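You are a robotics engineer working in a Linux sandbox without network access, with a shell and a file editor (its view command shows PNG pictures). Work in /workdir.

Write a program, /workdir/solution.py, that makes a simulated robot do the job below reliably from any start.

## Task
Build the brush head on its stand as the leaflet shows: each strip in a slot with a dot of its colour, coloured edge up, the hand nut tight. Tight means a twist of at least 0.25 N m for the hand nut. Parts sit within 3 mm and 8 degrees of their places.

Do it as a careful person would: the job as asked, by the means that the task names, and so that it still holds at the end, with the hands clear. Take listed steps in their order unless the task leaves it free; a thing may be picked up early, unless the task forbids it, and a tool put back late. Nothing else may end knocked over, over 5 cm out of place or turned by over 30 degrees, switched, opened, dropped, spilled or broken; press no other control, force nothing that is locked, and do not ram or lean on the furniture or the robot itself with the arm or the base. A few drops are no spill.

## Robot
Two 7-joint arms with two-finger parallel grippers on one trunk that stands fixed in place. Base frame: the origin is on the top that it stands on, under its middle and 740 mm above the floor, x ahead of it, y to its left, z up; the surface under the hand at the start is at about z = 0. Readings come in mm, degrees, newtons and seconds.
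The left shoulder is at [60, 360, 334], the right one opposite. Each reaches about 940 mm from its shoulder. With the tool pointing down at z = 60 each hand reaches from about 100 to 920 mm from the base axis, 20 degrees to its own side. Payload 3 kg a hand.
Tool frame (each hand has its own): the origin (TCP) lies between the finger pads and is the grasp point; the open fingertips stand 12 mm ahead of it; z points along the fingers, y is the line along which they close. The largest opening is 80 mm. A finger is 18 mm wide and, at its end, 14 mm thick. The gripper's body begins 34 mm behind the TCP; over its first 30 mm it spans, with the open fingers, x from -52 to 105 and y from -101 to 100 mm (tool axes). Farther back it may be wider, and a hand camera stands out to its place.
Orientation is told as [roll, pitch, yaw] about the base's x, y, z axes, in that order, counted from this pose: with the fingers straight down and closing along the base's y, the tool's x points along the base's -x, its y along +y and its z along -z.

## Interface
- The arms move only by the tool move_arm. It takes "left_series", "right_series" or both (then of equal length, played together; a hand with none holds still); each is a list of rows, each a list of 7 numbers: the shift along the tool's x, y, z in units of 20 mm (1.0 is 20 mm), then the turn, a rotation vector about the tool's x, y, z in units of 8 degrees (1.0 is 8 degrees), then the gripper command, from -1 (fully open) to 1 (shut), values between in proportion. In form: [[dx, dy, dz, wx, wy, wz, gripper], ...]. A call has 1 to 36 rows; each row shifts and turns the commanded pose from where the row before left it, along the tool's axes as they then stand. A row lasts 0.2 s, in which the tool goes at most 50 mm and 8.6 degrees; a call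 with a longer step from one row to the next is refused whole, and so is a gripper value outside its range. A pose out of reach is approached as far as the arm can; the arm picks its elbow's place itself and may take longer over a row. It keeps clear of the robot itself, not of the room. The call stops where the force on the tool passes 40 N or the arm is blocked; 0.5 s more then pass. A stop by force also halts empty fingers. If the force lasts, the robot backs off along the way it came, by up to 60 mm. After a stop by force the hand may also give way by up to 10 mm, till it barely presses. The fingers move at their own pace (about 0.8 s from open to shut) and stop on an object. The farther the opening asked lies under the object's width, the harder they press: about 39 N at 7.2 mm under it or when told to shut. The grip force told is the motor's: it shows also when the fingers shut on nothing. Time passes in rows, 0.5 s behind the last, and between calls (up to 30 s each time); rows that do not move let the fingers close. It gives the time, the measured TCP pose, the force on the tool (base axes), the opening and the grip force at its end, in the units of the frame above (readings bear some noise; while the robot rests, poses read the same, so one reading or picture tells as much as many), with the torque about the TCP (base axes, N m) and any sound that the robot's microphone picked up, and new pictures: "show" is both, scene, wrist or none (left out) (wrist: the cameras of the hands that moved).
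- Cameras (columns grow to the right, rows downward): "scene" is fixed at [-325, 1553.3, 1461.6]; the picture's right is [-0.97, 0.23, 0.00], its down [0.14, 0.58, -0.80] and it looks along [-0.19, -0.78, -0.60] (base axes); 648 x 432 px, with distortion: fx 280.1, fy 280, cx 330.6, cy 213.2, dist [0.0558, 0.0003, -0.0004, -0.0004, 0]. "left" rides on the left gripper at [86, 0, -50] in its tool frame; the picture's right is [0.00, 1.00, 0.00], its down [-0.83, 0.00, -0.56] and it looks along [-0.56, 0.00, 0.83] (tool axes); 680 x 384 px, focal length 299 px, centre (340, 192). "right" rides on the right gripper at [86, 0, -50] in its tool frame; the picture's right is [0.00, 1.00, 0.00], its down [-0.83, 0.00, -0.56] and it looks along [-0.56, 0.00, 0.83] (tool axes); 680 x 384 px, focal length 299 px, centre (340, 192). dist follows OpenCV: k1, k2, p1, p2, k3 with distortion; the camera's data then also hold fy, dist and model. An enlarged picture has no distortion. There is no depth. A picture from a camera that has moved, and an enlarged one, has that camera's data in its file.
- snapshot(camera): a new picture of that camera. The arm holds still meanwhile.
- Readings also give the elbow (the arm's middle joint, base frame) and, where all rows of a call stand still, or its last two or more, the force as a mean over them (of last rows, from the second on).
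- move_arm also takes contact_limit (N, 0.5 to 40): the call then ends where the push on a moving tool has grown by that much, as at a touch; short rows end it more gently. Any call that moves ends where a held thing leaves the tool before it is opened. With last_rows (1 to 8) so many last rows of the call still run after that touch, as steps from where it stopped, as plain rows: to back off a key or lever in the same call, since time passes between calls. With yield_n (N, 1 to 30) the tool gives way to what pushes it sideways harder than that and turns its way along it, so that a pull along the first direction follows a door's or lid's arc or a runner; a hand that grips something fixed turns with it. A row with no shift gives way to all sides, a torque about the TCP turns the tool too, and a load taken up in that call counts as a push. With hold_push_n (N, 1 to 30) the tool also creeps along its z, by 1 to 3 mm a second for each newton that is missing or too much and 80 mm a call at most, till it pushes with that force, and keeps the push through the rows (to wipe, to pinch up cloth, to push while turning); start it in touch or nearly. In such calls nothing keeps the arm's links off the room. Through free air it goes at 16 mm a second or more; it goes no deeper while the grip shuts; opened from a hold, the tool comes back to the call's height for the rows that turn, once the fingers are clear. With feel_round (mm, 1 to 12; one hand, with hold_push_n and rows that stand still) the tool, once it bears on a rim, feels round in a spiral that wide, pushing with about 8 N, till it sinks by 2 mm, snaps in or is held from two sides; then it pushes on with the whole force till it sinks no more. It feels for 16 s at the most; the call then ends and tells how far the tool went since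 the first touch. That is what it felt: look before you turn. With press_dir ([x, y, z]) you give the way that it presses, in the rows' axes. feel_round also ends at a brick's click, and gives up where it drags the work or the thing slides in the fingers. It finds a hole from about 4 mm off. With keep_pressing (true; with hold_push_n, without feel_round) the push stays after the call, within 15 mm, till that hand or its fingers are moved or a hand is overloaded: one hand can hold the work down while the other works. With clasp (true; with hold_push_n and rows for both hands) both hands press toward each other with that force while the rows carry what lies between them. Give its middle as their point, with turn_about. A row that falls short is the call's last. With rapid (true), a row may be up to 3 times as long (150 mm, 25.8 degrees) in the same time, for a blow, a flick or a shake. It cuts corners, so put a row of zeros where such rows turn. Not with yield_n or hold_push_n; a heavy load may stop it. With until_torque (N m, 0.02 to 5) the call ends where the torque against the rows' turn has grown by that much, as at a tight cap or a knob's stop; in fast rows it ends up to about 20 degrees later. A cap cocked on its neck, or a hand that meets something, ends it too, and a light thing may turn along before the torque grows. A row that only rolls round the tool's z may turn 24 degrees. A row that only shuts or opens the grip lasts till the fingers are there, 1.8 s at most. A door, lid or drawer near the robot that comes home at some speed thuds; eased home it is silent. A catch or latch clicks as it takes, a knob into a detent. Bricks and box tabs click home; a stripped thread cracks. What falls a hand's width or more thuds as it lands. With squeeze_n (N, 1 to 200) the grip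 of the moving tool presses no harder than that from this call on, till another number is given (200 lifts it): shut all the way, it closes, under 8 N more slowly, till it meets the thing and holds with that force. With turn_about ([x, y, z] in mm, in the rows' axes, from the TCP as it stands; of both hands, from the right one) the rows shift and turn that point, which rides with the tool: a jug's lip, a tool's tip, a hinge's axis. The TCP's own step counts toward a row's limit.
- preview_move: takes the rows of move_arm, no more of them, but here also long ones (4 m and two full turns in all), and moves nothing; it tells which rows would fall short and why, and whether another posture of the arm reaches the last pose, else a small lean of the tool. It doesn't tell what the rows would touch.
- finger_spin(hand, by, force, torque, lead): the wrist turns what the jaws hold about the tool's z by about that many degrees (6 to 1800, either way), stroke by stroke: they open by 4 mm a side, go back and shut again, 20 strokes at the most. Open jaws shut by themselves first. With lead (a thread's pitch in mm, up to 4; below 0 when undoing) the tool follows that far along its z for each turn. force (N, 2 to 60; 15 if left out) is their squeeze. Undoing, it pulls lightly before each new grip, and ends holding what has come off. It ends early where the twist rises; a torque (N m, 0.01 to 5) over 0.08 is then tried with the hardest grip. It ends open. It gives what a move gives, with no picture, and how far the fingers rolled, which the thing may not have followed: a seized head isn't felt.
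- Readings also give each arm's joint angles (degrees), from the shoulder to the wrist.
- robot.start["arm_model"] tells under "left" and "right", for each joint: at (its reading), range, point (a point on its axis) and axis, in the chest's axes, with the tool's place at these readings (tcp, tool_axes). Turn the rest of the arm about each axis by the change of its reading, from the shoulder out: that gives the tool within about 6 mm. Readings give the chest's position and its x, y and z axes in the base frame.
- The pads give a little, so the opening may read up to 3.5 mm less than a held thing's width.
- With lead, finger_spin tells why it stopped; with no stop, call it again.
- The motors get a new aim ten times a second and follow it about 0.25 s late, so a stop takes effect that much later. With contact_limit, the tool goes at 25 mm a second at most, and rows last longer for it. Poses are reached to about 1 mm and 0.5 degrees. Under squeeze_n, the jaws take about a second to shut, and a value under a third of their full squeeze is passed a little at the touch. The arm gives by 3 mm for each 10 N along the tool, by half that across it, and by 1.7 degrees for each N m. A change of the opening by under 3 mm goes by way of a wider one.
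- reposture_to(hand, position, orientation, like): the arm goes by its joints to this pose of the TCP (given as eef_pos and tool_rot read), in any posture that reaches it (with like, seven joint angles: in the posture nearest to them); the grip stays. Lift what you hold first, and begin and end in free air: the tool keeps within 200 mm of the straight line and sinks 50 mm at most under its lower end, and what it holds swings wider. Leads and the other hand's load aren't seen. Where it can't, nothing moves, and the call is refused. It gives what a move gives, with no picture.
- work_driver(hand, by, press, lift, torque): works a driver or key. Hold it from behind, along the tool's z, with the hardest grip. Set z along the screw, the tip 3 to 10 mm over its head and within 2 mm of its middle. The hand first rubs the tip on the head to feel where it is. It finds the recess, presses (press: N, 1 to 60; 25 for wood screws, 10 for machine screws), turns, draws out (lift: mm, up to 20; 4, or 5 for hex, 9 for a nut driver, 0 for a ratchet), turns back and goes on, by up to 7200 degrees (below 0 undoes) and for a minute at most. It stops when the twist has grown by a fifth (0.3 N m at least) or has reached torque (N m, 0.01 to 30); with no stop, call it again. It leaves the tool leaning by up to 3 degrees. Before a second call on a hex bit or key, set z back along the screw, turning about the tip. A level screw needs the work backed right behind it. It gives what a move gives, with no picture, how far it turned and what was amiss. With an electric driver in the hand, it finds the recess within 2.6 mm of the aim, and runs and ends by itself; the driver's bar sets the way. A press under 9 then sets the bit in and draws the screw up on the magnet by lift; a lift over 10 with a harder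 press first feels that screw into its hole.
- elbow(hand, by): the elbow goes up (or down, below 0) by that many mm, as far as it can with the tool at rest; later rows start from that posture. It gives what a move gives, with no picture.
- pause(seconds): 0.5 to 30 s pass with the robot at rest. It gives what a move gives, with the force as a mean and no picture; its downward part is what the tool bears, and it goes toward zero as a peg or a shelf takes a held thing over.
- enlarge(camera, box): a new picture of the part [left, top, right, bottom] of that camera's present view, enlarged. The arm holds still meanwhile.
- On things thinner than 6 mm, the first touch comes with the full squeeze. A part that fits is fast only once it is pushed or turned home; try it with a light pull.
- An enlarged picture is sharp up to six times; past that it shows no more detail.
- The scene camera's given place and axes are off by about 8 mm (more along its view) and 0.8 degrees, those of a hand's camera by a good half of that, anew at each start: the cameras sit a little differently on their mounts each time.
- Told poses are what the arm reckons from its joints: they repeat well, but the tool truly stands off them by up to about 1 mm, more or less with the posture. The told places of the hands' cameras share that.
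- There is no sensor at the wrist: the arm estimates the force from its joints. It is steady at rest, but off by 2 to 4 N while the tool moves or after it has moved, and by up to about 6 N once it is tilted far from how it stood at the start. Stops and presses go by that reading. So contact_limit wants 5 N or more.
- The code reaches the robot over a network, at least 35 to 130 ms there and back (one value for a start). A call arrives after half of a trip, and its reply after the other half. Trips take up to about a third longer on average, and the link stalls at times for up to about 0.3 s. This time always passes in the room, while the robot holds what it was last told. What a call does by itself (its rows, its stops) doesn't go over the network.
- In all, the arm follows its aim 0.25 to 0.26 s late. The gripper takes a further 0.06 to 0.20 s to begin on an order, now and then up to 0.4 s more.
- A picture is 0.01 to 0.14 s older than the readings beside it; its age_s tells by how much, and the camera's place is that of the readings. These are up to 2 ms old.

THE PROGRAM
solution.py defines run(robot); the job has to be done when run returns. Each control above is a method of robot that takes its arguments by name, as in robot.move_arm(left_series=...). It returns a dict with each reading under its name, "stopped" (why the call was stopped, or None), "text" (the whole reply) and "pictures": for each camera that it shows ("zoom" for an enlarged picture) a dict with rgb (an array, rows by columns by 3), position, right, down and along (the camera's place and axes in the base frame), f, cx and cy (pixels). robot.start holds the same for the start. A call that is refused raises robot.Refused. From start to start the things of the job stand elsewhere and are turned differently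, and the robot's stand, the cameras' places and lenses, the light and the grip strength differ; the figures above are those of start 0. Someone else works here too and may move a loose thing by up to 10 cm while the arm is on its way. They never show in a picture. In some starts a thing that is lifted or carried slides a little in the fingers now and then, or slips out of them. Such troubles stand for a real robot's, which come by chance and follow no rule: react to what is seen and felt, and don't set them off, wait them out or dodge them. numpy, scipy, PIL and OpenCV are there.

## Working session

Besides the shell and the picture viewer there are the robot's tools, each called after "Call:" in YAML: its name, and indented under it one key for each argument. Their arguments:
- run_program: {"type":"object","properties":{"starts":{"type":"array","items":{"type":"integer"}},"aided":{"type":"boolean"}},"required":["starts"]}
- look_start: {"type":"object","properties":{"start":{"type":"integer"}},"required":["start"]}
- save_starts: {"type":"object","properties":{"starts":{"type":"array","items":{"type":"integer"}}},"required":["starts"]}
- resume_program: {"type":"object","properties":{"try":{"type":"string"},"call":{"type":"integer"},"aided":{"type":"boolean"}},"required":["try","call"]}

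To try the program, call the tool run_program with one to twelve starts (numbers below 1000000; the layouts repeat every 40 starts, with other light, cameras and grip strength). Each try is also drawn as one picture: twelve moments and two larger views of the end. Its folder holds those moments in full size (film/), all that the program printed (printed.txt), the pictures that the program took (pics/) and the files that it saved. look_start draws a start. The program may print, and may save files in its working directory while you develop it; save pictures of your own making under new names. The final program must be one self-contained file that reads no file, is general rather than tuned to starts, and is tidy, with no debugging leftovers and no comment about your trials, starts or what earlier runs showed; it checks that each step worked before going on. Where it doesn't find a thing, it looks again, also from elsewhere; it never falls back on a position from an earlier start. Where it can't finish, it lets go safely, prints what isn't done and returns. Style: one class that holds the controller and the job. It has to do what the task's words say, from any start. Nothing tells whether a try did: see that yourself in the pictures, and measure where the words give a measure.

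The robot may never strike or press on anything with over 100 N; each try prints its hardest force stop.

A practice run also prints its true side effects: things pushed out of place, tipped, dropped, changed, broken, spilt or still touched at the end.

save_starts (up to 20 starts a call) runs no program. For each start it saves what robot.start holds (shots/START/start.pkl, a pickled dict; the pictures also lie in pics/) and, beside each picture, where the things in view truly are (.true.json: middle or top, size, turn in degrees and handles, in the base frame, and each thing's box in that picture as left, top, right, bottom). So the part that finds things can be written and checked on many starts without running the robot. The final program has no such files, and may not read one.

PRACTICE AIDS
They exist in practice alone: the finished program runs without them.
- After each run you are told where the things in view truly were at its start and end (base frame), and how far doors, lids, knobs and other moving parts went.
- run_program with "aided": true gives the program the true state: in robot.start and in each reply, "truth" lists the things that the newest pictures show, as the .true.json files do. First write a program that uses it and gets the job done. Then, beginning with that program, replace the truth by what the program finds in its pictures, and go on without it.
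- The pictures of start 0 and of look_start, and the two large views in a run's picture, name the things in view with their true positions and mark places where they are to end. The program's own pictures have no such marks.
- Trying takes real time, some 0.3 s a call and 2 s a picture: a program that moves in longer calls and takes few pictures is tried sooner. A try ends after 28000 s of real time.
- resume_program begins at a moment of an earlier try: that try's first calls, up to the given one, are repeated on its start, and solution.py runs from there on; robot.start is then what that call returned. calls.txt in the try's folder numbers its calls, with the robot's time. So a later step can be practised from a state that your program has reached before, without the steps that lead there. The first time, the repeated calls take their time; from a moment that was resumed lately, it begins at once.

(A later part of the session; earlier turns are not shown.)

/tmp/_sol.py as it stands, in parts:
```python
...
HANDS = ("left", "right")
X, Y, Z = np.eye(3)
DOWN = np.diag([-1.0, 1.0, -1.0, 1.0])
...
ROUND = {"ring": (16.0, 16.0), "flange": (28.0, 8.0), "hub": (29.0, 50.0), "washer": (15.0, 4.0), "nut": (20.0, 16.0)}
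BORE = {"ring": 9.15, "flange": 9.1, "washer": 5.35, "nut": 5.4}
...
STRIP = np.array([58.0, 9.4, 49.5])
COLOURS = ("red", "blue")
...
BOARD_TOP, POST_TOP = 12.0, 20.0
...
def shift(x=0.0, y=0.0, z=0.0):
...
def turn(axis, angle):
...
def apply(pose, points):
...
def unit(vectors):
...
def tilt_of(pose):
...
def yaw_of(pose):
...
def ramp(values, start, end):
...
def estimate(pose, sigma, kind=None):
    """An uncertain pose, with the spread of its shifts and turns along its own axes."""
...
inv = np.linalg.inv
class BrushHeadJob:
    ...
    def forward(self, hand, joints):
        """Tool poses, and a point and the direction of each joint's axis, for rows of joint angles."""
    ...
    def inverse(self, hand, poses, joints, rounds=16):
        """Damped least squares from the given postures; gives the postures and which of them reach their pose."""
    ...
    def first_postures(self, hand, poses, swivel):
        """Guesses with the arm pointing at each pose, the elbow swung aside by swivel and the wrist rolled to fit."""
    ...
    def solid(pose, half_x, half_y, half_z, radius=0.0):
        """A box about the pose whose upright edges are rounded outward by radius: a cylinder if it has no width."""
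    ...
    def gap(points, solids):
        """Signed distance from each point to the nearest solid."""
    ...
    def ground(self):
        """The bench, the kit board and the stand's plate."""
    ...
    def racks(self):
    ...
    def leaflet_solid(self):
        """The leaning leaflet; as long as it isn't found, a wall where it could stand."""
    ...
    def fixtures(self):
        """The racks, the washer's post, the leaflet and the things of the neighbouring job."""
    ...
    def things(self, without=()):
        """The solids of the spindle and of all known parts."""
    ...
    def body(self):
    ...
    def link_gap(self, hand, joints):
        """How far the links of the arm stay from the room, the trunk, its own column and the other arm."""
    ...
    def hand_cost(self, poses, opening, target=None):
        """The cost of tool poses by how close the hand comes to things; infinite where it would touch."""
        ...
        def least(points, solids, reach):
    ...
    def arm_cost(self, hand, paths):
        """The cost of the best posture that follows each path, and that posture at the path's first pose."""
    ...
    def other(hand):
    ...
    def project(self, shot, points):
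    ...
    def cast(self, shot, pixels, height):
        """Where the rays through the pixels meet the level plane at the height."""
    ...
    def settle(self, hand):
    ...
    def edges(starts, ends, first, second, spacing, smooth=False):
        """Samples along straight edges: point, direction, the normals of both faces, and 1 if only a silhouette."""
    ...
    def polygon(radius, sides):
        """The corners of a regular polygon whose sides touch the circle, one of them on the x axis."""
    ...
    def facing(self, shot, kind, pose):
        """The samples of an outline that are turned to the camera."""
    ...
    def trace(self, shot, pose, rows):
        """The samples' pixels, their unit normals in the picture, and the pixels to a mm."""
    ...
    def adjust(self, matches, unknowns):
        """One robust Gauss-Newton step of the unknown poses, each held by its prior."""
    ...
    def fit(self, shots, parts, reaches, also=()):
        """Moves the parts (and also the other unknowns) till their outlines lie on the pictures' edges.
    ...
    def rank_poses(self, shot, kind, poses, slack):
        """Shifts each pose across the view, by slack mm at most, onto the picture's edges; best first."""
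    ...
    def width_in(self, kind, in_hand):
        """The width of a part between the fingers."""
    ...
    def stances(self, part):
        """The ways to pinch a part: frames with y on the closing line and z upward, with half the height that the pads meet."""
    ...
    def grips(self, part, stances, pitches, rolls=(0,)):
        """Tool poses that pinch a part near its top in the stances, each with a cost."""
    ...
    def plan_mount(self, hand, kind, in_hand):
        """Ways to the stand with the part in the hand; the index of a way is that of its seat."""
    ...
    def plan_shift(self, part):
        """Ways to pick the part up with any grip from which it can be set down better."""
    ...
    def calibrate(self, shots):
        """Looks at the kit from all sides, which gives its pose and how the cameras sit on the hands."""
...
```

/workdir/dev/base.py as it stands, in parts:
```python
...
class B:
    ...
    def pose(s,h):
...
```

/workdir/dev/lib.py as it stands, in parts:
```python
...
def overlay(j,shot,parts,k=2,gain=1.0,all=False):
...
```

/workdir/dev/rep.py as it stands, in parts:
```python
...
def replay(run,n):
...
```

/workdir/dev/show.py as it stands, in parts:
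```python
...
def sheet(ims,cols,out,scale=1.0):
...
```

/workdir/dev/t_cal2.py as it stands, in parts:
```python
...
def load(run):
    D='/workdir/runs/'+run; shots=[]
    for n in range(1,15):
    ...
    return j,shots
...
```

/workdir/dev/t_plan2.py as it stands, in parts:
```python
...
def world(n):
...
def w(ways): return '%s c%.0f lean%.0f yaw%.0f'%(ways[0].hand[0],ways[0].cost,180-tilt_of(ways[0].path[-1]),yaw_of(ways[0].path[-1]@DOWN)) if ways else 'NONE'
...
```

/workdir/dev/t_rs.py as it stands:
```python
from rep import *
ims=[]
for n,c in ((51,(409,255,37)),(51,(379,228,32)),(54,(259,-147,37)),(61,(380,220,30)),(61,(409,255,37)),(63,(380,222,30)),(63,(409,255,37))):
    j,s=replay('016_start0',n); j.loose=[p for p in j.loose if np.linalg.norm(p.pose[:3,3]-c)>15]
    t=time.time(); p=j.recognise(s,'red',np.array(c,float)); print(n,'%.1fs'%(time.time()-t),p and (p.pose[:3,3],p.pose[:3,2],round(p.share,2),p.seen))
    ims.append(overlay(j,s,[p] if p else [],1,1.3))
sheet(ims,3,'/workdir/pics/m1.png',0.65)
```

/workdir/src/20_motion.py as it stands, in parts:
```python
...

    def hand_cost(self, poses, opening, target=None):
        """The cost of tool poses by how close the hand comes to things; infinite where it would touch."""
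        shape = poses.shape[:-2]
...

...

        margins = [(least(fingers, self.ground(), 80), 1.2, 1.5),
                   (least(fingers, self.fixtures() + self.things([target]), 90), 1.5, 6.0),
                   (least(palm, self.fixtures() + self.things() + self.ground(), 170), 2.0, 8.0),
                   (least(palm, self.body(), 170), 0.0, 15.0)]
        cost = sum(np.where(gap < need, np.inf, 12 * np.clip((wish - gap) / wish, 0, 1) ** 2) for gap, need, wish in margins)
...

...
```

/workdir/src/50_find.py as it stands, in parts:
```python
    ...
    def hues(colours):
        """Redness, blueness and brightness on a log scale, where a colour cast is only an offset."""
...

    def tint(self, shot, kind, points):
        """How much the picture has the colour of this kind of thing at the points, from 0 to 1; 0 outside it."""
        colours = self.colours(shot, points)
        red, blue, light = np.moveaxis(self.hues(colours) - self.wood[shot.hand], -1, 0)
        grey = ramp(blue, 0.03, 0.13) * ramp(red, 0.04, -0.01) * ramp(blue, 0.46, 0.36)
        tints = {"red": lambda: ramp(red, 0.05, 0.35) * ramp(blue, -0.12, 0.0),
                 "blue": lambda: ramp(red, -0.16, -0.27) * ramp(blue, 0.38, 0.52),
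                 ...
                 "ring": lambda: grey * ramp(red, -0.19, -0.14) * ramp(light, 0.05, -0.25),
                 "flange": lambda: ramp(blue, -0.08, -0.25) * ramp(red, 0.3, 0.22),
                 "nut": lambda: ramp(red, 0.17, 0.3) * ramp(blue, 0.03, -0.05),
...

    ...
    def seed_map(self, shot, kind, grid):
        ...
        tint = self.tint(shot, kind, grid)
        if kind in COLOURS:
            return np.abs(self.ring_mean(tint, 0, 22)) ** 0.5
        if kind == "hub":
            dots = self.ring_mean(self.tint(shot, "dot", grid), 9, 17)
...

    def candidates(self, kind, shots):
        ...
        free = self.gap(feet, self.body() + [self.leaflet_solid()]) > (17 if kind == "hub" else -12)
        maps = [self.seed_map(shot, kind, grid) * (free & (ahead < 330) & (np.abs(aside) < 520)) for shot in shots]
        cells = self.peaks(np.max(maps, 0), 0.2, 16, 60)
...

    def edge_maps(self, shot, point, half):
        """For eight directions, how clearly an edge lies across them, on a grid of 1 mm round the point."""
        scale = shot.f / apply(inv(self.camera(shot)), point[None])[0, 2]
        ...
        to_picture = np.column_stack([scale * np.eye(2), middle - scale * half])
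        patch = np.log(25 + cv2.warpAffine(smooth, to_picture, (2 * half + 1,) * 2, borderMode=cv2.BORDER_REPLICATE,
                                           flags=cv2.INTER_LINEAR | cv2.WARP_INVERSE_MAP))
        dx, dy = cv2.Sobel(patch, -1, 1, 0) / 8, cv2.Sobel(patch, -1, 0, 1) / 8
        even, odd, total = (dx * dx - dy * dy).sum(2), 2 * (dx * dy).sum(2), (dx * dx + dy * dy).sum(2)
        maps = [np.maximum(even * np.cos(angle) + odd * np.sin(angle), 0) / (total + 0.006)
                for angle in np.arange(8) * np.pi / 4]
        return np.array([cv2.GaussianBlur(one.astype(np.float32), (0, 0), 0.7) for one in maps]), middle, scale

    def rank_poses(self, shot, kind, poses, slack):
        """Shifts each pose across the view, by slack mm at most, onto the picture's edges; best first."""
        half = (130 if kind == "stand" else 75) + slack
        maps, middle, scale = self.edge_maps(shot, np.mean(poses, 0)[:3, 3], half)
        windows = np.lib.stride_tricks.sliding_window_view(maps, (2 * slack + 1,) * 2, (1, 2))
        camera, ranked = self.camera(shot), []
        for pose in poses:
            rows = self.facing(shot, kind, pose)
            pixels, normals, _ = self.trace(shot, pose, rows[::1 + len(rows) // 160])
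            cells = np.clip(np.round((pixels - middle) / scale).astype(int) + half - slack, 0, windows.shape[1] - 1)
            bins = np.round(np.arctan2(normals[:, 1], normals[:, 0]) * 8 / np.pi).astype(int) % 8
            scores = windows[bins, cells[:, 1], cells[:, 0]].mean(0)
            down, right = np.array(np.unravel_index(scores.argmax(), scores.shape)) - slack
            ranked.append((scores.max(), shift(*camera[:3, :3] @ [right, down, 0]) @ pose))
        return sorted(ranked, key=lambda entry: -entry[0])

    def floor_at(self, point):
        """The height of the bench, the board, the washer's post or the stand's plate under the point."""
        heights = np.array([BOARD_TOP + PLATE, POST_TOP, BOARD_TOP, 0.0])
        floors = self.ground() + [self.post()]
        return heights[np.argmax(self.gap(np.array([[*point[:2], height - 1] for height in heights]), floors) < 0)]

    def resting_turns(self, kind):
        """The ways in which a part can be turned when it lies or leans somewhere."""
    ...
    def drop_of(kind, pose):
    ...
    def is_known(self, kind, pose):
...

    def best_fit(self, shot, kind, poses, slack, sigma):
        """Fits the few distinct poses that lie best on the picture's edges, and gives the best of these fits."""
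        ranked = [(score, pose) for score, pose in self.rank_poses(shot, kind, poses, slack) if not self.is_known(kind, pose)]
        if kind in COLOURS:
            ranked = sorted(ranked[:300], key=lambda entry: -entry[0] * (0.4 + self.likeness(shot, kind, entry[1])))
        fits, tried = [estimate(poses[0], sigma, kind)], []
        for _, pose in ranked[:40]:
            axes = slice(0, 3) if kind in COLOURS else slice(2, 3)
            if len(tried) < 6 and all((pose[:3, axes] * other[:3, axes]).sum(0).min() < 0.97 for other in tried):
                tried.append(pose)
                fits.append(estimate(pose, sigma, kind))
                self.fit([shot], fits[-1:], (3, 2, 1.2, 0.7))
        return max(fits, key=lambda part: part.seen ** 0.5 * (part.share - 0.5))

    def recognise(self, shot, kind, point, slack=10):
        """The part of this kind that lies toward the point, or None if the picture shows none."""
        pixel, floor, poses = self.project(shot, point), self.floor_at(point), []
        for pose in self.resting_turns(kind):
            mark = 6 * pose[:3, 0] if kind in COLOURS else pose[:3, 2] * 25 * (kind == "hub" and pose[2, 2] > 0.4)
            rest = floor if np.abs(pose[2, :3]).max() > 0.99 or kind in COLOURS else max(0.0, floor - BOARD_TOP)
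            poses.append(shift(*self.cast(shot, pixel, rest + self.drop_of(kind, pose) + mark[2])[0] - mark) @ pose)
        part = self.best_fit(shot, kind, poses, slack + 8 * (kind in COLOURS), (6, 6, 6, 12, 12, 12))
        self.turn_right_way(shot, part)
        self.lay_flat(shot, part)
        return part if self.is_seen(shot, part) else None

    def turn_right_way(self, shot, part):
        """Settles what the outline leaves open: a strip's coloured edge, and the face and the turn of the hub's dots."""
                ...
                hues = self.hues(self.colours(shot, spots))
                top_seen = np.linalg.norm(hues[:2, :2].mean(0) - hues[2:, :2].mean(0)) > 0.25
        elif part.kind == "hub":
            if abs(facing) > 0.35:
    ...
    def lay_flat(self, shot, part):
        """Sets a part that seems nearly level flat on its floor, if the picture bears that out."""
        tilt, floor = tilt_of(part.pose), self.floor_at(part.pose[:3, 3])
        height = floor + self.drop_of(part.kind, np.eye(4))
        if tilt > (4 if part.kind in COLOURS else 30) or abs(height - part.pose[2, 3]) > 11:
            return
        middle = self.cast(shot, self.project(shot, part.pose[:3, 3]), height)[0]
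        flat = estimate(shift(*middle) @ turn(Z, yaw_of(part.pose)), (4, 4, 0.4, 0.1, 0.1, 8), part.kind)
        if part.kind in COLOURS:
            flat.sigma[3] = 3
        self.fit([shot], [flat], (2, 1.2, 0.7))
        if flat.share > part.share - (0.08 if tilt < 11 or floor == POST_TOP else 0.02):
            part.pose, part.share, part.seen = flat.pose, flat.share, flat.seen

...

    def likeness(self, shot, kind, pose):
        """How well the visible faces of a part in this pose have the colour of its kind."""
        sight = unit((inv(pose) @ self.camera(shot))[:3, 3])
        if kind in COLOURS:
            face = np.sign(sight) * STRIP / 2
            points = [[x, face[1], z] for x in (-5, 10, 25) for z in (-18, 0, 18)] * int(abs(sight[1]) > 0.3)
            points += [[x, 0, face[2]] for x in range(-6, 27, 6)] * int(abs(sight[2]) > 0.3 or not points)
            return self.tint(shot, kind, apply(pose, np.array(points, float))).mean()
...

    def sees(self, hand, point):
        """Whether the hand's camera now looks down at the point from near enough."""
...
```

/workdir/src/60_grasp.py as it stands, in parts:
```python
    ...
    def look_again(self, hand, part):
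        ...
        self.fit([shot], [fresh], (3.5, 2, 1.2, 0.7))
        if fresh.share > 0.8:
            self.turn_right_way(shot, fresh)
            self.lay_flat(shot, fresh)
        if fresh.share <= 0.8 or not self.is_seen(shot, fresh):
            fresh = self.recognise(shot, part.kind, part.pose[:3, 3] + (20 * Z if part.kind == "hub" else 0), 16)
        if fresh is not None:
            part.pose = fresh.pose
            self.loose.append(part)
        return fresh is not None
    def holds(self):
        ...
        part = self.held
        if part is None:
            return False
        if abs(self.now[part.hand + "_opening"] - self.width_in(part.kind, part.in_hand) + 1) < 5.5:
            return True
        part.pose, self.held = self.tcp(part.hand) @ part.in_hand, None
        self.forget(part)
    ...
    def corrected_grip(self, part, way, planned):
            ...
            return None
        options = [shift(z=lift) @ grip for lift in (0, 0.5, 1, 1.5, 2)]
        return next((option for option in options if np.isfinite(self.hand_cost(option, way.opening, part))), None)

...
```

View /workdir/pics/m1.png

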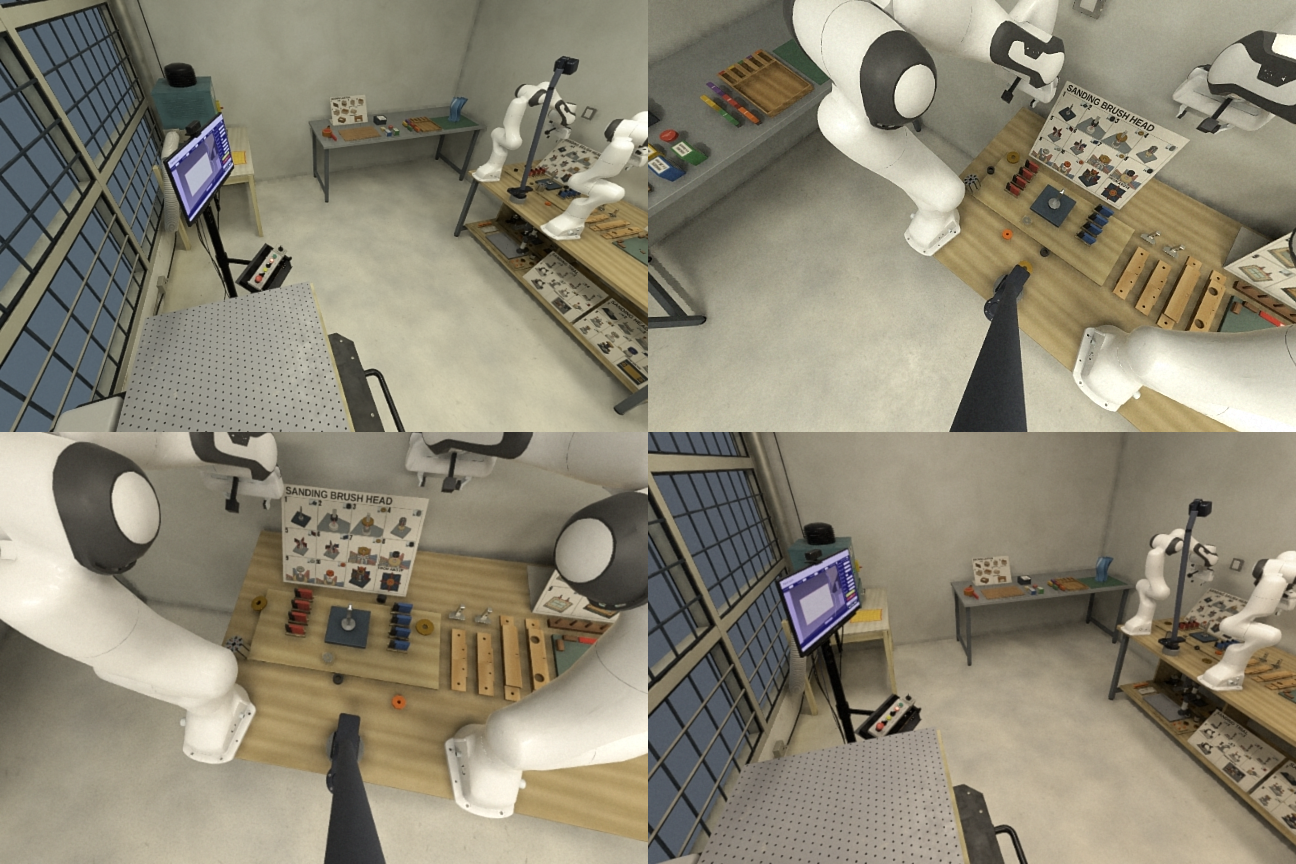

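```bash
cd /workdir; python3 - <<'E'
import re
def sub(f,a,b,c=1):
    s=open(f).read(); assert s.count(a)>=1,(f,a); open(f,'w').write(s.replace(a,b) if c==0 else s.replace(a,b,c))
open('dev/ed.py','w').write('''def sub(f,a,b):
    f='/workdir/src/'+[n for n in __import__('os').listdir('/workdir/src') if n.startswith(str(f))][0]
    s=open(f).read(); assert s.count(a)==1,(f,s.count(a),a); open(f,'w').write(s.replace(a,b))
''')
E
cd dev; python3 - <<'E'
from ed import sub
sub(20,'''        """The racks, the washer's post, the leaflet and the things of the neighbouring job."""
        if self.board is None:
            return [self.solid(shift(700, 0, 0), 250, 2000, 270), self.solid(shift(300, 0, 0), 200, 2000, 160)]
        return self.racks() + [
            self.leaflet_solid(), ''','''        """The racks, the washer's post, the leaflet, the wall and the things of the neighbouring job."""
        if self.board is None:
            return [self.solid(shift(700), 250, 2000, 270), self.solid(shift(300), 200, 2000, 160),
                    self.solid(shift(1185), 500, 2000, 2000)]
        return self.racks() + [
            self.solid(self.board @ shift(895), 500, 2000, 2000),
            self.leaflet_solid(), ''')
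sub(20,'''return [self.solid(shift(-60), 0, 0, 1100, 50), self.solid(shift(-60), 0, 0, 40, 85)]''','''return [self.solid(shift(-60), 0, 0, 1100, 64), self.solid(shift(-60), 0, 0, 40, 85)]''')
sub(20,'''        return np.min([self.gap(links, others).min(1) - 58, ''','''        housing = apply(tool, -225 * Z[None])
        return np.min([self.gap(np.hstack([links, housing]), others).min(1) - 58,
                       ''')
sub(20,'''        """Whether the hand and its load stay clear of the room while the joints go evenly from start to end."""
        poses = self.forward(hand, np.linspace(start, end, 16))[0]
''','''        """Whether the arm and its load stay clear of the room while the joints go evenly from start to end."""
        postures = np.linspace(start, end, 20)
        poses, links = self.forward(hand, postures)[0], self.link_gap(hand, postures)
''')
sub(20,'''        return gaps.min() > min(20.0, gaps[0] - 3, gaps[-1] - 3)''','''        return gaps.min() > min(20.0, gaps[0] - 3, gaps[-1] - 3) and links.min() > min(0.0, links[0], links[-1]) - 3''')
# coarse calibration
sub(40,'''    def misfit(self, match):''','''    def coarse_match(self, shot, part):
        """The part's outline as a whole, matched to where it lies best on the picture's edges."""
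        rows = self.facing(shot, part.kind, part.pose)[::6]
        pixels, normals, scale = self.trace(shot, self.rank_poses(shot, part.kind, [part.pose], 26)[0][1], rows)
        return Record(shot=shot, part=part, points=rows[:, :3], normals=normals, scale=scale, span=50 * scale, pixels=pixels,
                      strength=1.0)

    def misfit(self, match):''')
sub(70,'''        self.fit(shots, [self.stand], (14, 14, 8, 4, 2), cameras)
''','''        for _ in range(2):
            matches = [self.coarse_match(shot, self.stand) for shot in shots]
            for _ in range(3):
                self.adjust(matches, [self.stand] + list(self.lens.values()))
        self.fit(shots, [self.stand], (6, 4, 2), cameras)
''')
E
cat > t_cal3.py <<'E'
from t_cal2 import *
rng=np.random.default_rng(0)
for run in sys.argv[1:]:
    jt,_=replay(run,20) if __import__('os').path.exists('/workdir/runs/'+run+'/s020.pkl') else (None,None)
    res=[]
    for k in range(4):
        j,shots=load(run); j.wide_look=lambda *a: []
        if k: 
            a=rng.uniform(0,7); j.stand.pose=j.stand.prior=j.stand.pose@shift(10*np.cos(a),10*np.sin(a))@turn(Z,rng.uniform(-3,3))
        try: j.calibrate(shots)
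        except RuntimeError: pass
        res.append('%s %.2f n%d'%(np.round(j.stand.pose[:2,3],1),j.stand.share,len(j.loose)))
    print(run,jt and jt.stand.pose[:2,3],*res,flush=True)
E
python3 t_cal3.py 018_start4 018_start1 018_start2 018_start5 018_start14 018_start16 016_start0
```

```text
018_start4 None [365.2  94.8] 0.88 n8 [365.2  94.8] 0.88 n8 [365.2  94.8] 0.88 n8 [365.2  94.8] 0.88 n8
018_start1 [364.93  94.81] [364.9  94.8] 0.87 n8 [364.9  94.8] 0.87 n8 [364.9  94.8] 0.87 n8 [364.9  94.8] 0.87 n8
018_start2 [365.08  45.02] [365.1  45. ] 0.89 n8 [365.1  45. ] 0.89 n8 [365.1  45. ] 0.89 n8 [365.1  45. ] 0.89 n8
018_start5 [365.38  44.85] [365.4  44.8] 0.90 n8 [365.4  44.8] 0.90 n8 [365.4  44.8] 0.90 n8 [365.4  44.8] 0.90 n8
018_start14 [365.18  94.68] [365.2  94.7] 0.88 n8 [365.2  94.7] 0.88 n8 [365.2  94.7] 0.88 n8 [365.2  94.7] 0.88 n8
018_start16 [365.37  94.28] [365.4  94.3] 0.89 n8 [365.4  94.3] 0.89 n8 [365.4  94.3] 0.89 n8 [365.4  94.3] 0.89 n8
016_start0 [365.3   95.05] [365.3  95. ] 0.90 n8 [365.3  95. ] 0.90 n8 [365.3  95. ] 0.90 n8 [365.3  95. ] 0.90 n8
```

```bash
cd /workdir/dev; python3 t_rs.py
```

```text
51 0.7s None
51 0.7s None
54 0.7s (array([ 260.65, -146.56,   36.09]), array([-0.17,  0.3 , -0.94]), np.float32(0.78), 84)
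61 0.7s (array([380.11, 227.72,  31.93]), array([ 0.96, -0.02,  0.28]), np.float32(0.89), 89)
61 0.7s (array([422.25, 257.22,  35.51]), array([-0.33, -0.08,  0.94]), np.float32(0.66), 65)
63 0.7s (array([379.98, 228.13,  32.21]), array([ 0.96, -0.01,  0.29]), np.float32(0.97), 88)
63 0.7s None
```

View /workdir/pics/m1.png

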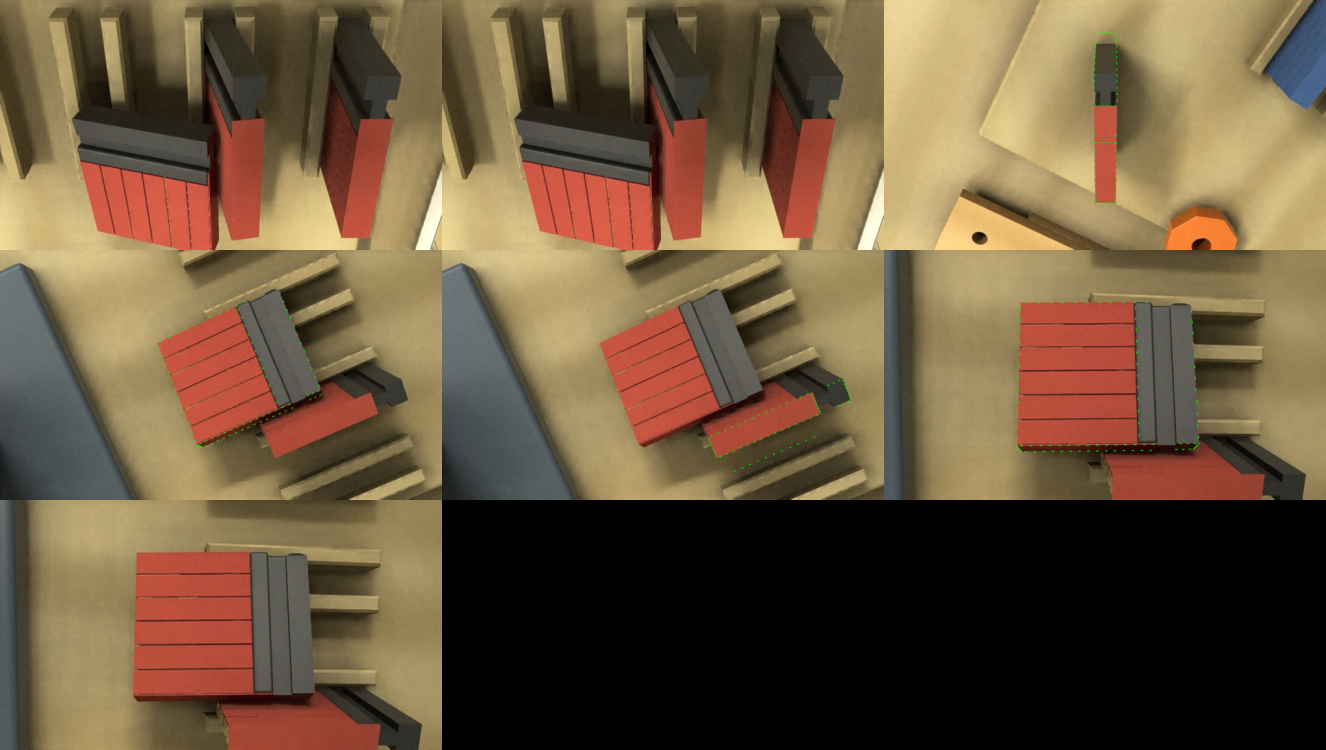

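```bash
cd /workdir/dev; python3 - <<'E'
from ed import sub
sub(50,'''    def tint(self, shot, kind, points):
        """How much the picture has the colour of this kind of thing at the points, from 0 to 1; 0 outside it."""
        colours = self.colours(shot, points)
        red, blue''','''    def tint(self, shot, kind, points):
        """How much the picture has the colour of this kind of thing at the points, from 0 to 1; 0 outside it."""
        return self.tint_of(shot, kind, self.colours(shot, points))

    def tint_of(self, shot, kind, colours):
        red, blue''')
sub(50,'''                 "flange": lambda''','''                 "holder": lambda: ramp(light, -0.25, -0.6) * ramp(red, 0.25, 0.1) * ramp(blue, 0.55, 0.45),
                 "flange": lambda''')
sub(50,'''        """For eight directions, how clearly an edge lies across them, on a grid of 1 mm round the point."""''',
'''        """The picture on a grid of 1 mm round the point, and for eight directions how clearly an edge lies across them."""''')
sub(50,'''        patch = np.log(25 + cv2.warpAffine(smooth, to_picture, (2 * half + 1,) * 2, borderMode=cv2.BORDER_REPLICATE,
                                           flags=cv2.INTER_LINEAR | cv2.WARP_INVERSE_MAP))
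        dx, dy = cv2.Sobel(patch, -1, 1, 0) / 8, cv2.Sobel(patch, -1, 0, 1) / 8
''','''        patch = cv2.warpAffine(smooth, to_picture, (2 * half + 1,) * 2, borderMode=cv2.BORDER_REPLICATE,
                               flags=cv2.INTER_LINEAR | cv2.WARP_INVERSE_MAP)
        dx, dy = (cv2.Sobel(np.log(25 + patch), -1, *order) / 8 for order in ((1, 0), (0, 1)))
''')
sub(50,'''        return np.array([cv2.GaussianBlur(one.astype(np.float32), (0, 0), 0.7) for one in maps]), middle, scale
''','''        return patch, [cv2.GaussianBlur(one.astype(np.float32), (0, 0), 0.7) for one in maps], middle, scale

    def paint(self, shot, kind, pose):
        """Points on the visible faces of a part: those in the colour of its kind, and those on a strip's dark holder."""
        sight = unit((inv(pose) @ self.camera(shot))[:3, 3])
        if kind in COLOURS:
            _, y, z = np.sign(sight) * STRIP / 2
            lines = [(y, height) for height in (-20, -7, 7, 20)] * int(abs(sight[1]) > 0.2)
            lines += [(across, z) for across in (-2, 2)] * int(abs(sight[2]) > 0.2 or not lines)
            return [apply(pose, np.array([[x, *line] for x in along for line in lines], float))
                    for along in ((-6, 2, 10, 18, 26), (-27, -24))]
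        radius, height = ROUND[kind]
        face = self.polygon((radius + BORE[kind]) / 2, 16) + np.sign(sight[2]) * height / 2 * Z
        side = np.outer([-0.3, 0, 0.3], height * Z) + radius * unit(sight * [1, 1, 0])
        return [apply(pose, face if abs(sight[2]) > 0.3 else side)]
''')
s=open('/workdir/src/50_find.py').read()
a=s.index('    def rank_poses'); b=s.index('    def floor_at')
s=s[:a]+'''    def rank_poses(self, shot, kind, poses, slack):
        """Shifts each pose across the view, by slack mm at most, onto the picture's edges and colours; best first."""
        half = (130 if kind == "stand" else 75) + slack
        patch, maps, middle, scale = self.edge_maps(shot, np.mean(poses, 0)[:3, 3], half)
        tints = [] if kind in ("stand", "hub") else [self.tint_of(shot, name, patch) for name in (kind, "holder")]
        windows = np.lib.stride_tricks.sliding_window_view(np.array(maps + tints), (2 * slack + 1,) * 2, (1, 2))

        def mean_at(layers, pixels):
            cells = np.clip(np.round((pixels - middle) / scale).astype(int) + half - slack, 0, windows.shape[1] - 1)
            return windows[layers, cells[:, 1], cells[:, 0]].mean(0)

        camera, ranked = self.camera(shot), []
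        for pose in poses:
            rows = self.facing(shot, kind, pose)
            pixels, normals, _ = self.trace(shot, pose, rows[::1 + len(rows) // 160])
            scores = mean_at(np.round(np.arctan2(normals[:, 1], normals[:, 0]) * 8 / np.pi).astype(int) % 8, pixels)
            for layer, points in enumerate(self.paint(shot, kind, pose) if tints else (), 8):
                scores *= 0.4 + mean_at(layer, self.project(shot, points))
            down, right = np.array(np.unravel_index(scores.argmax(), scores.shape)) - slack
            ranked.append((scores.max(), shift(*camera[:3, :3] @ [right, down, 0]) @ pose))
        return sorted(ranked, key=lambda entry: -entry[0])

'''+s[b:]
a=s.index('    def likeness'); b=s.index('    def sees')
s=s[:a]+'''    def likeness(self, shot, kind, pose):
        """How well the visible faces of a part in this pose have the colour of its kind."""
        if kind == "hub":
            return abs(self.dot_contrast(shot, pose))
        return self.tint(shot, kind, self.paint(shot, kind, pose)[0]).mean()

'''+s[b:]
open('/workdir/src/50_find.py','w').write(s)
sub(50,'''        if kind in COLOURS:
            ranked = sorted(ranked[:300], key=lambda entry: -entry[0] * (0.4 + self.likeness(shot, kind, entry[1])))
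''','')
E
cat > t_rs2.py <<'E'
from rep import *
n=int(sys.argv[2]); c=np.array(eval(sys.argv[3]),float); j,s=replay(sys.argv[1],n); j.loose=[p for p in j.loose if np.linalg.norm(p.pose[:3,3]-c)>15]
print([ (p.kind,p.pose[:3,3]) for p in j.loose if p.kind in COLOURS and np.linalg.norm(p.pose[:3,3]-c)<80])
f=j.fit; ims=[]
def fit(shots,parts,*a):
    p=parts[0]; p0=p.pose.copy(); f(shots,parts,*a); print(p0[:3,3],p0[:3,2],'->',p.pose[:3,3],p.pose[:3,2],'%.2f'%p.share,p.seen); ims.append(overlay(j,s,[p],1,1.3))
j.fit=fit
p=j.recognise(s,sys.argv[4] if len(sys.argv)>4 else 'red',c); print(p and p.pose)
sheet(ims,3,'/workdir/pics/m1.png',0.65)
E
python3 t_rs.py; python3 t_rs2.py 016_start0 51 409,255,37
```

```text
51 1.1s None
51 1.0s (array([380.95, 226.78,  31.69]), array([ 0.96, -0.04,  0.28]), np.float32(0.86), 65)
54 1.0s (array([ 260.87, -146.83,   36.15]), array([-0.,  0.,  1.]), np.float32(0.99), 75)
61 1.0s (array([380.17, 227.72,  31.66]), array([ 0.96, -0.02,  0.29]), np.float32(0.98), 82)
61 1.0s (array([422.25, 257.22,  35.51]), array([-0.33, -0.08,  0.94]), np.float32(0.66), 65)
63 1.1s (array([379.98, 228.13,  32.21]), array([ 0.96, -0.01,  0.29]), np.float32(0.97), 88)
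63 1.1s None
[('red', array([450.8 , 255.15,  36.74]))]
[412.51 257.51  57.69] [0.   0.67 0.74] -> [416.57 260.94  69.57] [-0.21  0.73  0.66] 0.38 58
[413.76 256.73  39.64] [0. 0. 1.] -> [413.64 254.8   36.59] [0.03 0.   1.  ] 0.58 84
[397.73 249.18  55.02] [-0.   -0.34  0.94] -> [398.45 260.9   71.36] [ 0.04 -0.33  0.94] 0.52 58
[402.89 258.82  48.45] [ 0.12 -0.32  0.94] -> [403.16 257.18  45.37] [ 0.11 -0.32  0.94] 0.37 112
[405.04 267.08  48.36] [-0.13 -0.68  0.72] -> [405.08 267.05  51.26] [-0.13 -0.65  0.75] 0.40 77
[413.72 261.55  48.62] [0.   0.34 0.94] -> [406.74 258.7   45.83] [0.29 0.41 0.87] 0.46 100
[413.63 254.89  36.75] [0. 0. 1.] -> [413.64 254.84  36.69] [0.03 0.   1.  ] 0.58 84
None
```

View /workdir/pics/m1.png

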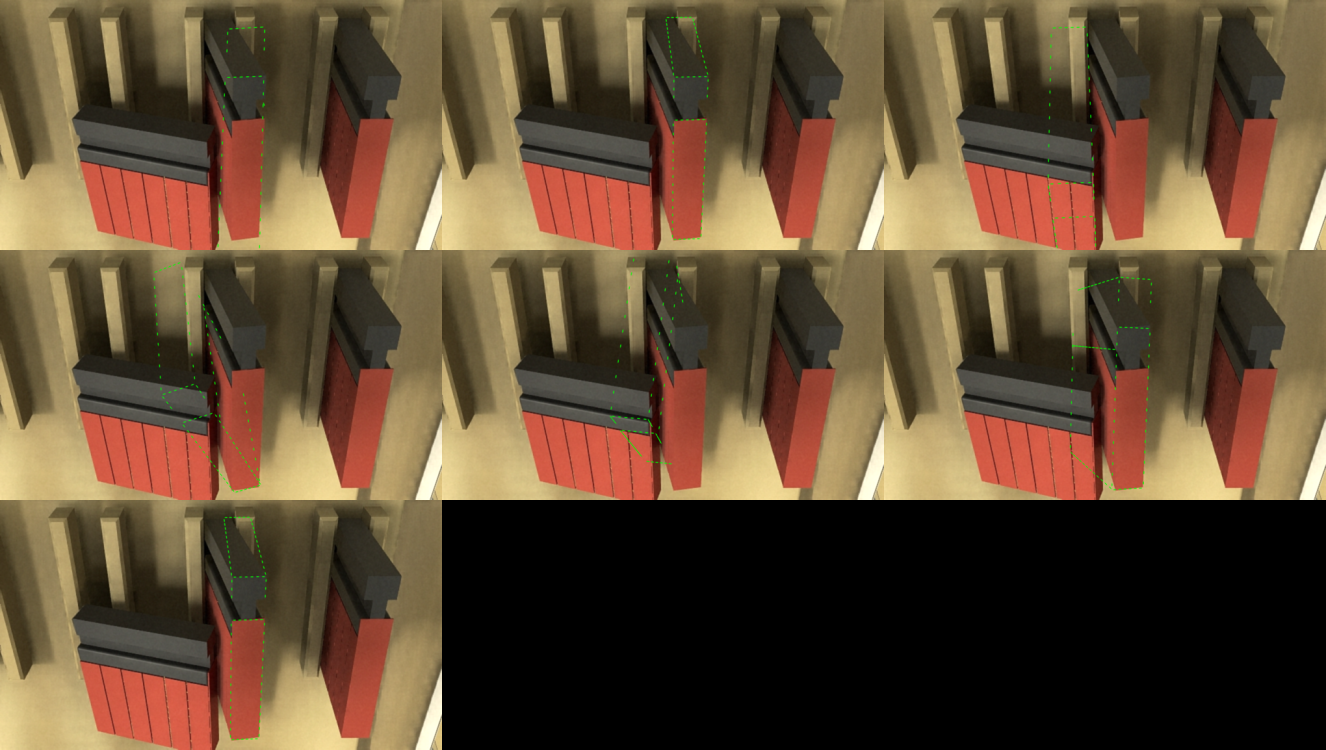

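```bash
cd /workdir/dev; python3 - <<'E'
from ed import sub
s=open('/workdir/src/50_find.py').read()
a=s.index('    def best_fit'); b=s.index('    def turn_right_way')
s=s[:a]+'''    def best_fit(self, shot, kind, poses, slack, sigma):
        """Refines and fits the few distinct poses that lie best on the picture, and gives the best of these fits."""
        ranked = [(score * (1.12 if np.abs(pose[2, :3]).max() > 0.999 else 1.0), pose)
                  for score, pose in self.rank_poses(shot, kind, poses, slack) if not self.is_known(kind, pose)]
        axes, spins = (slice(0, 3), (0, 4, -4)) if kind in COLOURS else (slice(2, 3), (0,))
        tweaks = [turn(np.array([x, y, z]), 1) for x in (0, 6, -6) for y in (0, 6, -6) for z in spins]
        fits, tried = [estimate(poses[0], sigma, kind)], []
        for _, pose in sorted(ranked, key=lambda entry: -entry[0])[:80]:
            if len(tried) < 8 and all((pose[:3, axes] * other[:3, axes]).sum(0).min() < 0.975 for other in tried):
                tried.append(pose)
                fits.append(estimate(self.rank_poses(shot, kind, pose @ tweaks, 3)[0][1], sigma, kind))
                self.fit([shot], fits[-1:], (3, 2, 1.2, 0.7))
        return max(fits, key=lambda part: part.seen ** 0.5 * (part.share - 0.5) * (not self.is_known(kind, part.pose)))

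    def recognise(self, shot, kind, point):
        """The part of this kind that lies toward the point, or None if the picture shows none."""
        pixel, floor, poses = self.project(shot, point), self.floor_at(point), []
        for pose in self.resting_turns(kind):
            mark = 6 * pose[:3, 0] if kind in COLOURS else pose[:3, 2] * 25 * (kind == "hub" and pose[2, 2] > 0.4)
            rest = floor if np.abs(pose[2, :3]).max() > 0.99 or kind in COLOURS else max(0.0, floor - BOARD_TOP)
            poses.append(shift(*self.cast(shot, pixel, rest + self.drop_of(kind, pose) + mark[2])[0] - mark) @ pose)
        part = self.best_fit(shot, kind, poses, 20, (6, 6, 6, 12, 12, 12))
        self.lay_flat(shot, part)
        self.turn_right_way(shot, part)
        return part if self.is_seen(shot, part) else None

'''+s[b:]
open('/workdir/src/50_find.py','w').write(s)
sub(50,'''            ranked.append((scores.max(), shift''','''            ranked.append((scores.max() * len(rows) ** 0.2, shift''')
sub(50,'''        tilt, floor = tilt_of(part.pose), self.floor_at(part.pose[:3, 3])
        height = floor + self.drop_of(part.kind, np.eye(4))
        if tilt > (4 if part.kind in COLOURS else 30) or abs(height - part.pose[2, 3]) > 11:
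            return
        middle = self.cast(shot, self.project(shot, part.pose[:3, 3]), height)[0]
        flat = estimate(shift(*middle) @ turn(Z, yaw_of(part.pose)), (4, 4, 0.4, 0.1, 0.1, 8), part.kind)
        if part.kind in COLOURS:
            flat.sigma[3] = 3
        self.fit([shot], [flat], (2, 1.2, 0.7))
        if flat.share > part.share - (0.08 if tilt < 11 or floor == POST_TOP else 0.02):
''','''        up = 2 if part.kind in ROUND else np.abs(part.pose[2, :3]).argmax()
        axis, floor = part.pose[:3, up] * np.sign(part.pose[2, up]), self.floor_at(part.pose[:3, 3])
        tilt = np.degrees(np.arccos(min(axis[2], 1.0)))
        level = turn(unit(np.cross(axis, Z)), tilt) @ shift(*-part.pose[:3, 3]) @ part.pose
        half = self.drop_of(part.kind, level)
        if tilt > (15 if part.kind in COLOURS else 30) or abs(floor + half - part.pose[2, 3]) > 12:
            return
        top = self.cast(shot, self.project(shot, part.pose[:3, 3] + half * axis), floor + 2 * half)[0]
        sigma = np.where(np.arange(3) == up, [[0.4], [8]], [[4], [0.1]]).ravel()
        sigma[3] = 3 if part.kind in COLOURS and up == 2 else sigma[3]
        flat = estimate(shift(*top - half * Z) @ level, sigma, part.kind)
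        self.fit([shot], [flat], (2, 1.2, 0.7))
        if flat.share > part.share - (0.08 if tilt < 11 or floor == POST_TOP else 0.02):
''')
sub(50,'''        """Sets a part that seems nearly level flat on its floor, if the picture bears that out."""''','''        """Sets a part that nearly rests on a face flat on its floor, if the picture bears that out."""''')
sub(50,'''                top_seen = np.linalg.norm(hues[:2, :2].mean(0) - hues[2:, :2].mean(0)) > 0.25
''','''                top_seen = np.linalg.norm(hues[:2, :2].mean(0) - hues[2:, :2].mean(0)) > (0.18 if top_seen else 0.3)
''')
sub(60,'''        if fresh.share > 0.8:
            self.turn_right_way(shot, fresh)
            self.lay_flat(shot, fresh)
        if fresh.share <= 0.8 or not self.is_seen(shot, fresh):
            fresh = self.recognise(shot, part.kind, part.pose[:3, 3] + (20 * Z if part.kind == "hub" else 0), 16)
''','''        self.lay_flat(shot, fresh)
        if fresh.share > 0.8 and self.is_seen(shot, fresh):
            self.turn_right_way(shot, fresh)
        else:
            fresh = self.recognise(shot, part.kind, part.pose[:3, 3] + (20 * Z if part.kind == "hub" else 0))
''')
sub(60,'''        if part is None:
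            return False
        if abs(self.now''','''        if part is None:
            return False
        if "thud" in self.now["text"]:
            self.settle(part.hand)
        if abs(self.now''')
sub(60,'''        options = [shift(z=lift) @ grip for lift in (0, 0.5, 1, 1.5, 2)]
        return next((option for option in options if np.isfinite(self.hand_cost(option, way.opening, part))), None)''',
'''        options = [shift(z=lift) @ grip for lift in (0, 0.5, 1, 1.5, 2)]
        return next((option for option in options if np.isfinite(self.hand_cost(option, way.opening, part, 1.0))), None)''')
sub(20,'''    def hand_cost(self, poses, opening, target=None):
        """The cost of tool poses by how close the hand comes to things; infinite where it would touch."""''',
'''    def hand_cost(self, poses, opening, target=None, leeway=0.0):
        """The cost of tool poses by how close the hand comes to things; infinite where it could touch."""''')
sub(20,'''self.things([target]), 90), 1.5, 6.0),
                   (least(palm, self.fixtures() + self.things() + self.ground(), 170), 2.0, 8.0),
                   (least(palm, self.body(), 170), 0.0, 15.0)]''','''self.things([target]), 90) + leeway, 1.5, 6.0),
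                   (least(palm, self.fixtures() + self.things() + self.ground(), 170) + leeway, 2.0, 8.0),
                   (least(palm, self.body(), 170) + leeway, 0.0, 15.0)]''')
sub(50,'''(ahead < 330)''','''(ahead < 265)''')
E
python3 t_rs.py; python3 t_rs2.py 016_start0 51 409,255,37; cat t_rec.py
```

```text
51 1.1s (array([410.  , 255.95,  38.16]), array([ 0.18, -0.01,  0.98]), np.float32(0.8), 106)
51 1.1s (array([380.95, 226.8 ,  31.72]), array([ 0.96, -0.04,  0.28]), np.float32(0.85), 65)
54 1.0s (array([ 260.87, -146.83,   36.14]), array([-0.,  0.,  1.]), np.float32(0.99), 74)
61 1.0s (array([380.13, 227.72,  31.97]), array([ 0.96, -0.02,  0.28]), np.float32(0.99), 89)
61 1.1s (array([410.28, 255.19,  36.47]), array([0.15, 0.  , 0.99]), np.float32(0.83), 81)
63 1.0s (array([379.91, 228.12,  32.16]), array([ 0.96, -0.01,  0.28]), np.float32(0.98), 95)
63 1.0s (array([410.09, 255.94,  36.17]), array([ 0.16, -0.01,  0.99]), np.float32(0.79), 59)
[('red', array([450.8 , 255.15,  36.74]))]
[410.76 256.71  39.58] [0.1  0.   0.99] -> [410.   255.95  38.16] [ 0.18 -0.01  0.98] 0.80 106
[405.91 270.99  41.03] [ 0.24 -0.43  0.87] -> [405.59 269.99  37.26] [ 0.25 -0.45  0.86] 0.39 100
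[398.74 250.01  54.48] [ 0.   -0.24  0.97] -> [398.52 247.1   49.39] [ 0.02 -0.26  0.97] 0.37 65
[403.9  259.65  47.91] [ 0.12 -0.32  0.94] -> [403.64 262.45  51.14] [ 0.11 -0.35  0.93] 0.40 117
[403.8  258.54  49.37] [-0.14 -0.34  0.93] -> [404.39 257.96  46.83] [-0.17 -0.37  0.91] 0.44 104
[414.52 258.35  57.17] [-0.1   0.74  0.67] -> [420.09 262.65  67.35] [-0.38  0.76  0.53] 0.30 90
[430.81 241.22  32.9 ] [-0.98  0.    0.2 ] -> [431.08 243.09  35.44] [-1.    0.02  0.08] 0.32 65
[404.02 264.59  50.02] [-0.13 -0.6   0.79] -> [404.77 266.5   54.44] [-0.16 -0.58  0.8 ] 0.49 74
[414.48 254.93  36.75] [-0.  0.  1.] -> [413.91 254.82  36.63] [0.02 0.   1.  ] 0.56 84
[[  0.     0.98   0.18 410.  ]
 [ -1.     0.    -0.01 255.95]
 [ -0.01  -0.18   0.98  38.16]
 [  0.     0.     0.     1.  ]]
from t_cal import *
import os
def cached(n):
    f='/tmp/cal%d.pkl'%n
    if os.path.exists(f):
        d=load(n); j,shots=job(d); c=pickle.load(open(f,'rb'))
        j.lens,j.stand,j.loose,j.board=c['lens'],c['stand'],c['loose'],c['board']
        for s,w in zip(shots,c['w']): s.wobble=w
        return d,j,shots
    d,j,shots=cal(n,False); pickle.dump(dict(lens=j.lens,stand=j.stand,loose=j.loose,board=j.board,w=[s.wobble for s in shots]),open(f,'wb')); return d,j,shots
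if __name__=='__main__':
    ims=[]; rng=np.random.default_rng(0); out={}
    for n in sorted(DIRS):
        d,j,shots=cached(n)
        for i,s in enumerate(shots):
            if isinstance(s.tag,str): continue
            kind,c=s.tag; t=[t for t in d['truth'] if t['centre']==c][0]; c=np.array(c)
            seed=c+rng.uniform(-4,4,3)+(Z*23 if kind=='hub' else 0)
            t0=time.time(); p=j.recognise(s,kind,seed); tl=tilt_of(p.pose); tl=min(tl,180-tl)
            e=p.pose[:3,3]-c; bad=abs(tl-t['tilt'])>3.5 or np.abs(e).max()>3 or p.share<0.7
            out[n,i]=p
            if bad:
                print(n,s.hand[0],kind,'%.1fs'%(time.time()-t0),e,'tilt %.1f/%d'%(tl,t['tilt']),'share %.2f seen %d'%(p.share,p.seen))
                ims.append(overlay(j,s,[p],1,1.3)[:,148:532])
    print(len(out),len(ims)); pickle.dump(out,open('/tmp/parts.pkl','wb'))
    if ims: sheet(ims[:20],5,'/workdir/pics/m1.png',0.8)
```

```bash
cd /workdir/dev; sed -i 's/rng.uniform(-4,4,3)/rng.uniform(-12,12,3)*[1,1,0.4]/; s/t0=time.time(); p=j.recognise(s,kind,seed); /t0=time.time(); p=j.recognise(s,kind,seed)\n            if p is None: print(n,i,kind,"NONE",t["tilt"]); ims.append(overlay(j,s,[],1,1.3)[:,148:532]); continue\n            /' t_rec.py; sed -i 's/        d,j,shots=cached(n)$/        d,j,shots=cached(n)\n        for s in shots:\n            if isinstance(s.tag,str) and s.tag!="standzoom": j.learn_wood(s)/' t_rec.py; cp /tmp/parts.pkl /tmp/parts_old.pkl; time python3 t_rec.py; cp /tmp/parts_old.pkl /tmp/parts.pkl
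```

```text
107 0
real	0m35.623s
user	0m35.281s
sys	0m0.340s
```

```bash
cd /workdir/dev; cat > t_base.py <<'E'
from t_plan2 import *
n=int(sys.argv[1]); d,j=world(n); j.builders=[h for h in HANDS if j.plan_mount(h,'ring',DOWN)]
p=min((p for p in j.loose if p.kind in ROUND),key=lambda p:np.linalg.norm(p.pose[:2,3]-[60,360]))
if len(sys.argv)>2: p.kind=sys.argv[2]; p.pose=shift(*eval(sys.argv[3]))
print(j.stand.pose[:3,3],j.builders,p.kind,p.pose[:3,3],tilt_of(p.pose))
G=j.grips(p,j.stances(p),(0,15,-15,30,-30,45,-45,56,-56),(0,8,-8) if p.kind=='ring' else (0,))
T=np.array([g[0] for g in G]); op=np.array([min(j.width_in(p.kind,inv(t)@p.pose)+13,80) for t in T])
hc=np.array([j.hand_cost(t,o,p) for t,o in zip(T,op)]); print(len(T),'hand ok',np.isfinite(hc).sum())
T=T[np.isfinite(hc)]
for h in HANDS:
    c,q=j.arm_cost(h,T[:,None]); print(h,'grip pose ok',np.isfinite(c).sum())
    V=np.stack([T@shift(z=-75),T],1); c2,q=j.arm_cost(h,V); print(h,'view ok',np.isfinite(c2).sum())
    for i in np.argsort(c)[:5]:
        if np.isfinite(c[i]): print('   lean %.0f yaw %.0f dir'%(180-tilt_of(T[i]),yaw_of(T[i]@DOWN)),T[i][:3,2],c[i],c2[i])
    # raw reach
    best=None
    for sw in (0,30,-30,60,-60):
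        q,r=j.inverse(h,T,j.first_postures(h,T,sw),30)
        if r.any(): g=j.link_gap(h,q[r]); print('   swivel',sw,'reached',r.sum(),'best gap %.0f'%g.max())
print(w(j.plan_shift(p)))
E
python3 t_base.py 35; python3 t_base.py 23; python3 t_base.py 0 flange 164,439,4
```

```text
[364.48  95.17  11.59] ['left', 'right'] ring [171. 340.   8.] 0.0
1944 hand ok 0
left grip pose ok 0
left view ok 0
right grip pose ok 0
right view ok 0
NONE
[365.59 394.16  11.75] ['left'] flange [164. 461.   4.] 0.0
864 hand ok 6
left grip pose ok 0
left view ok 0
right grip pose ok 0
right view ok 0
NONE
[365.49  95.01  11.48] ['left', 'right'] flange [164. 439.   4.] 0.0
864 hand ok 12
left grip pose ok 0
left view ok 0
right grip pose ok 0
right view ok 0
NONE
```

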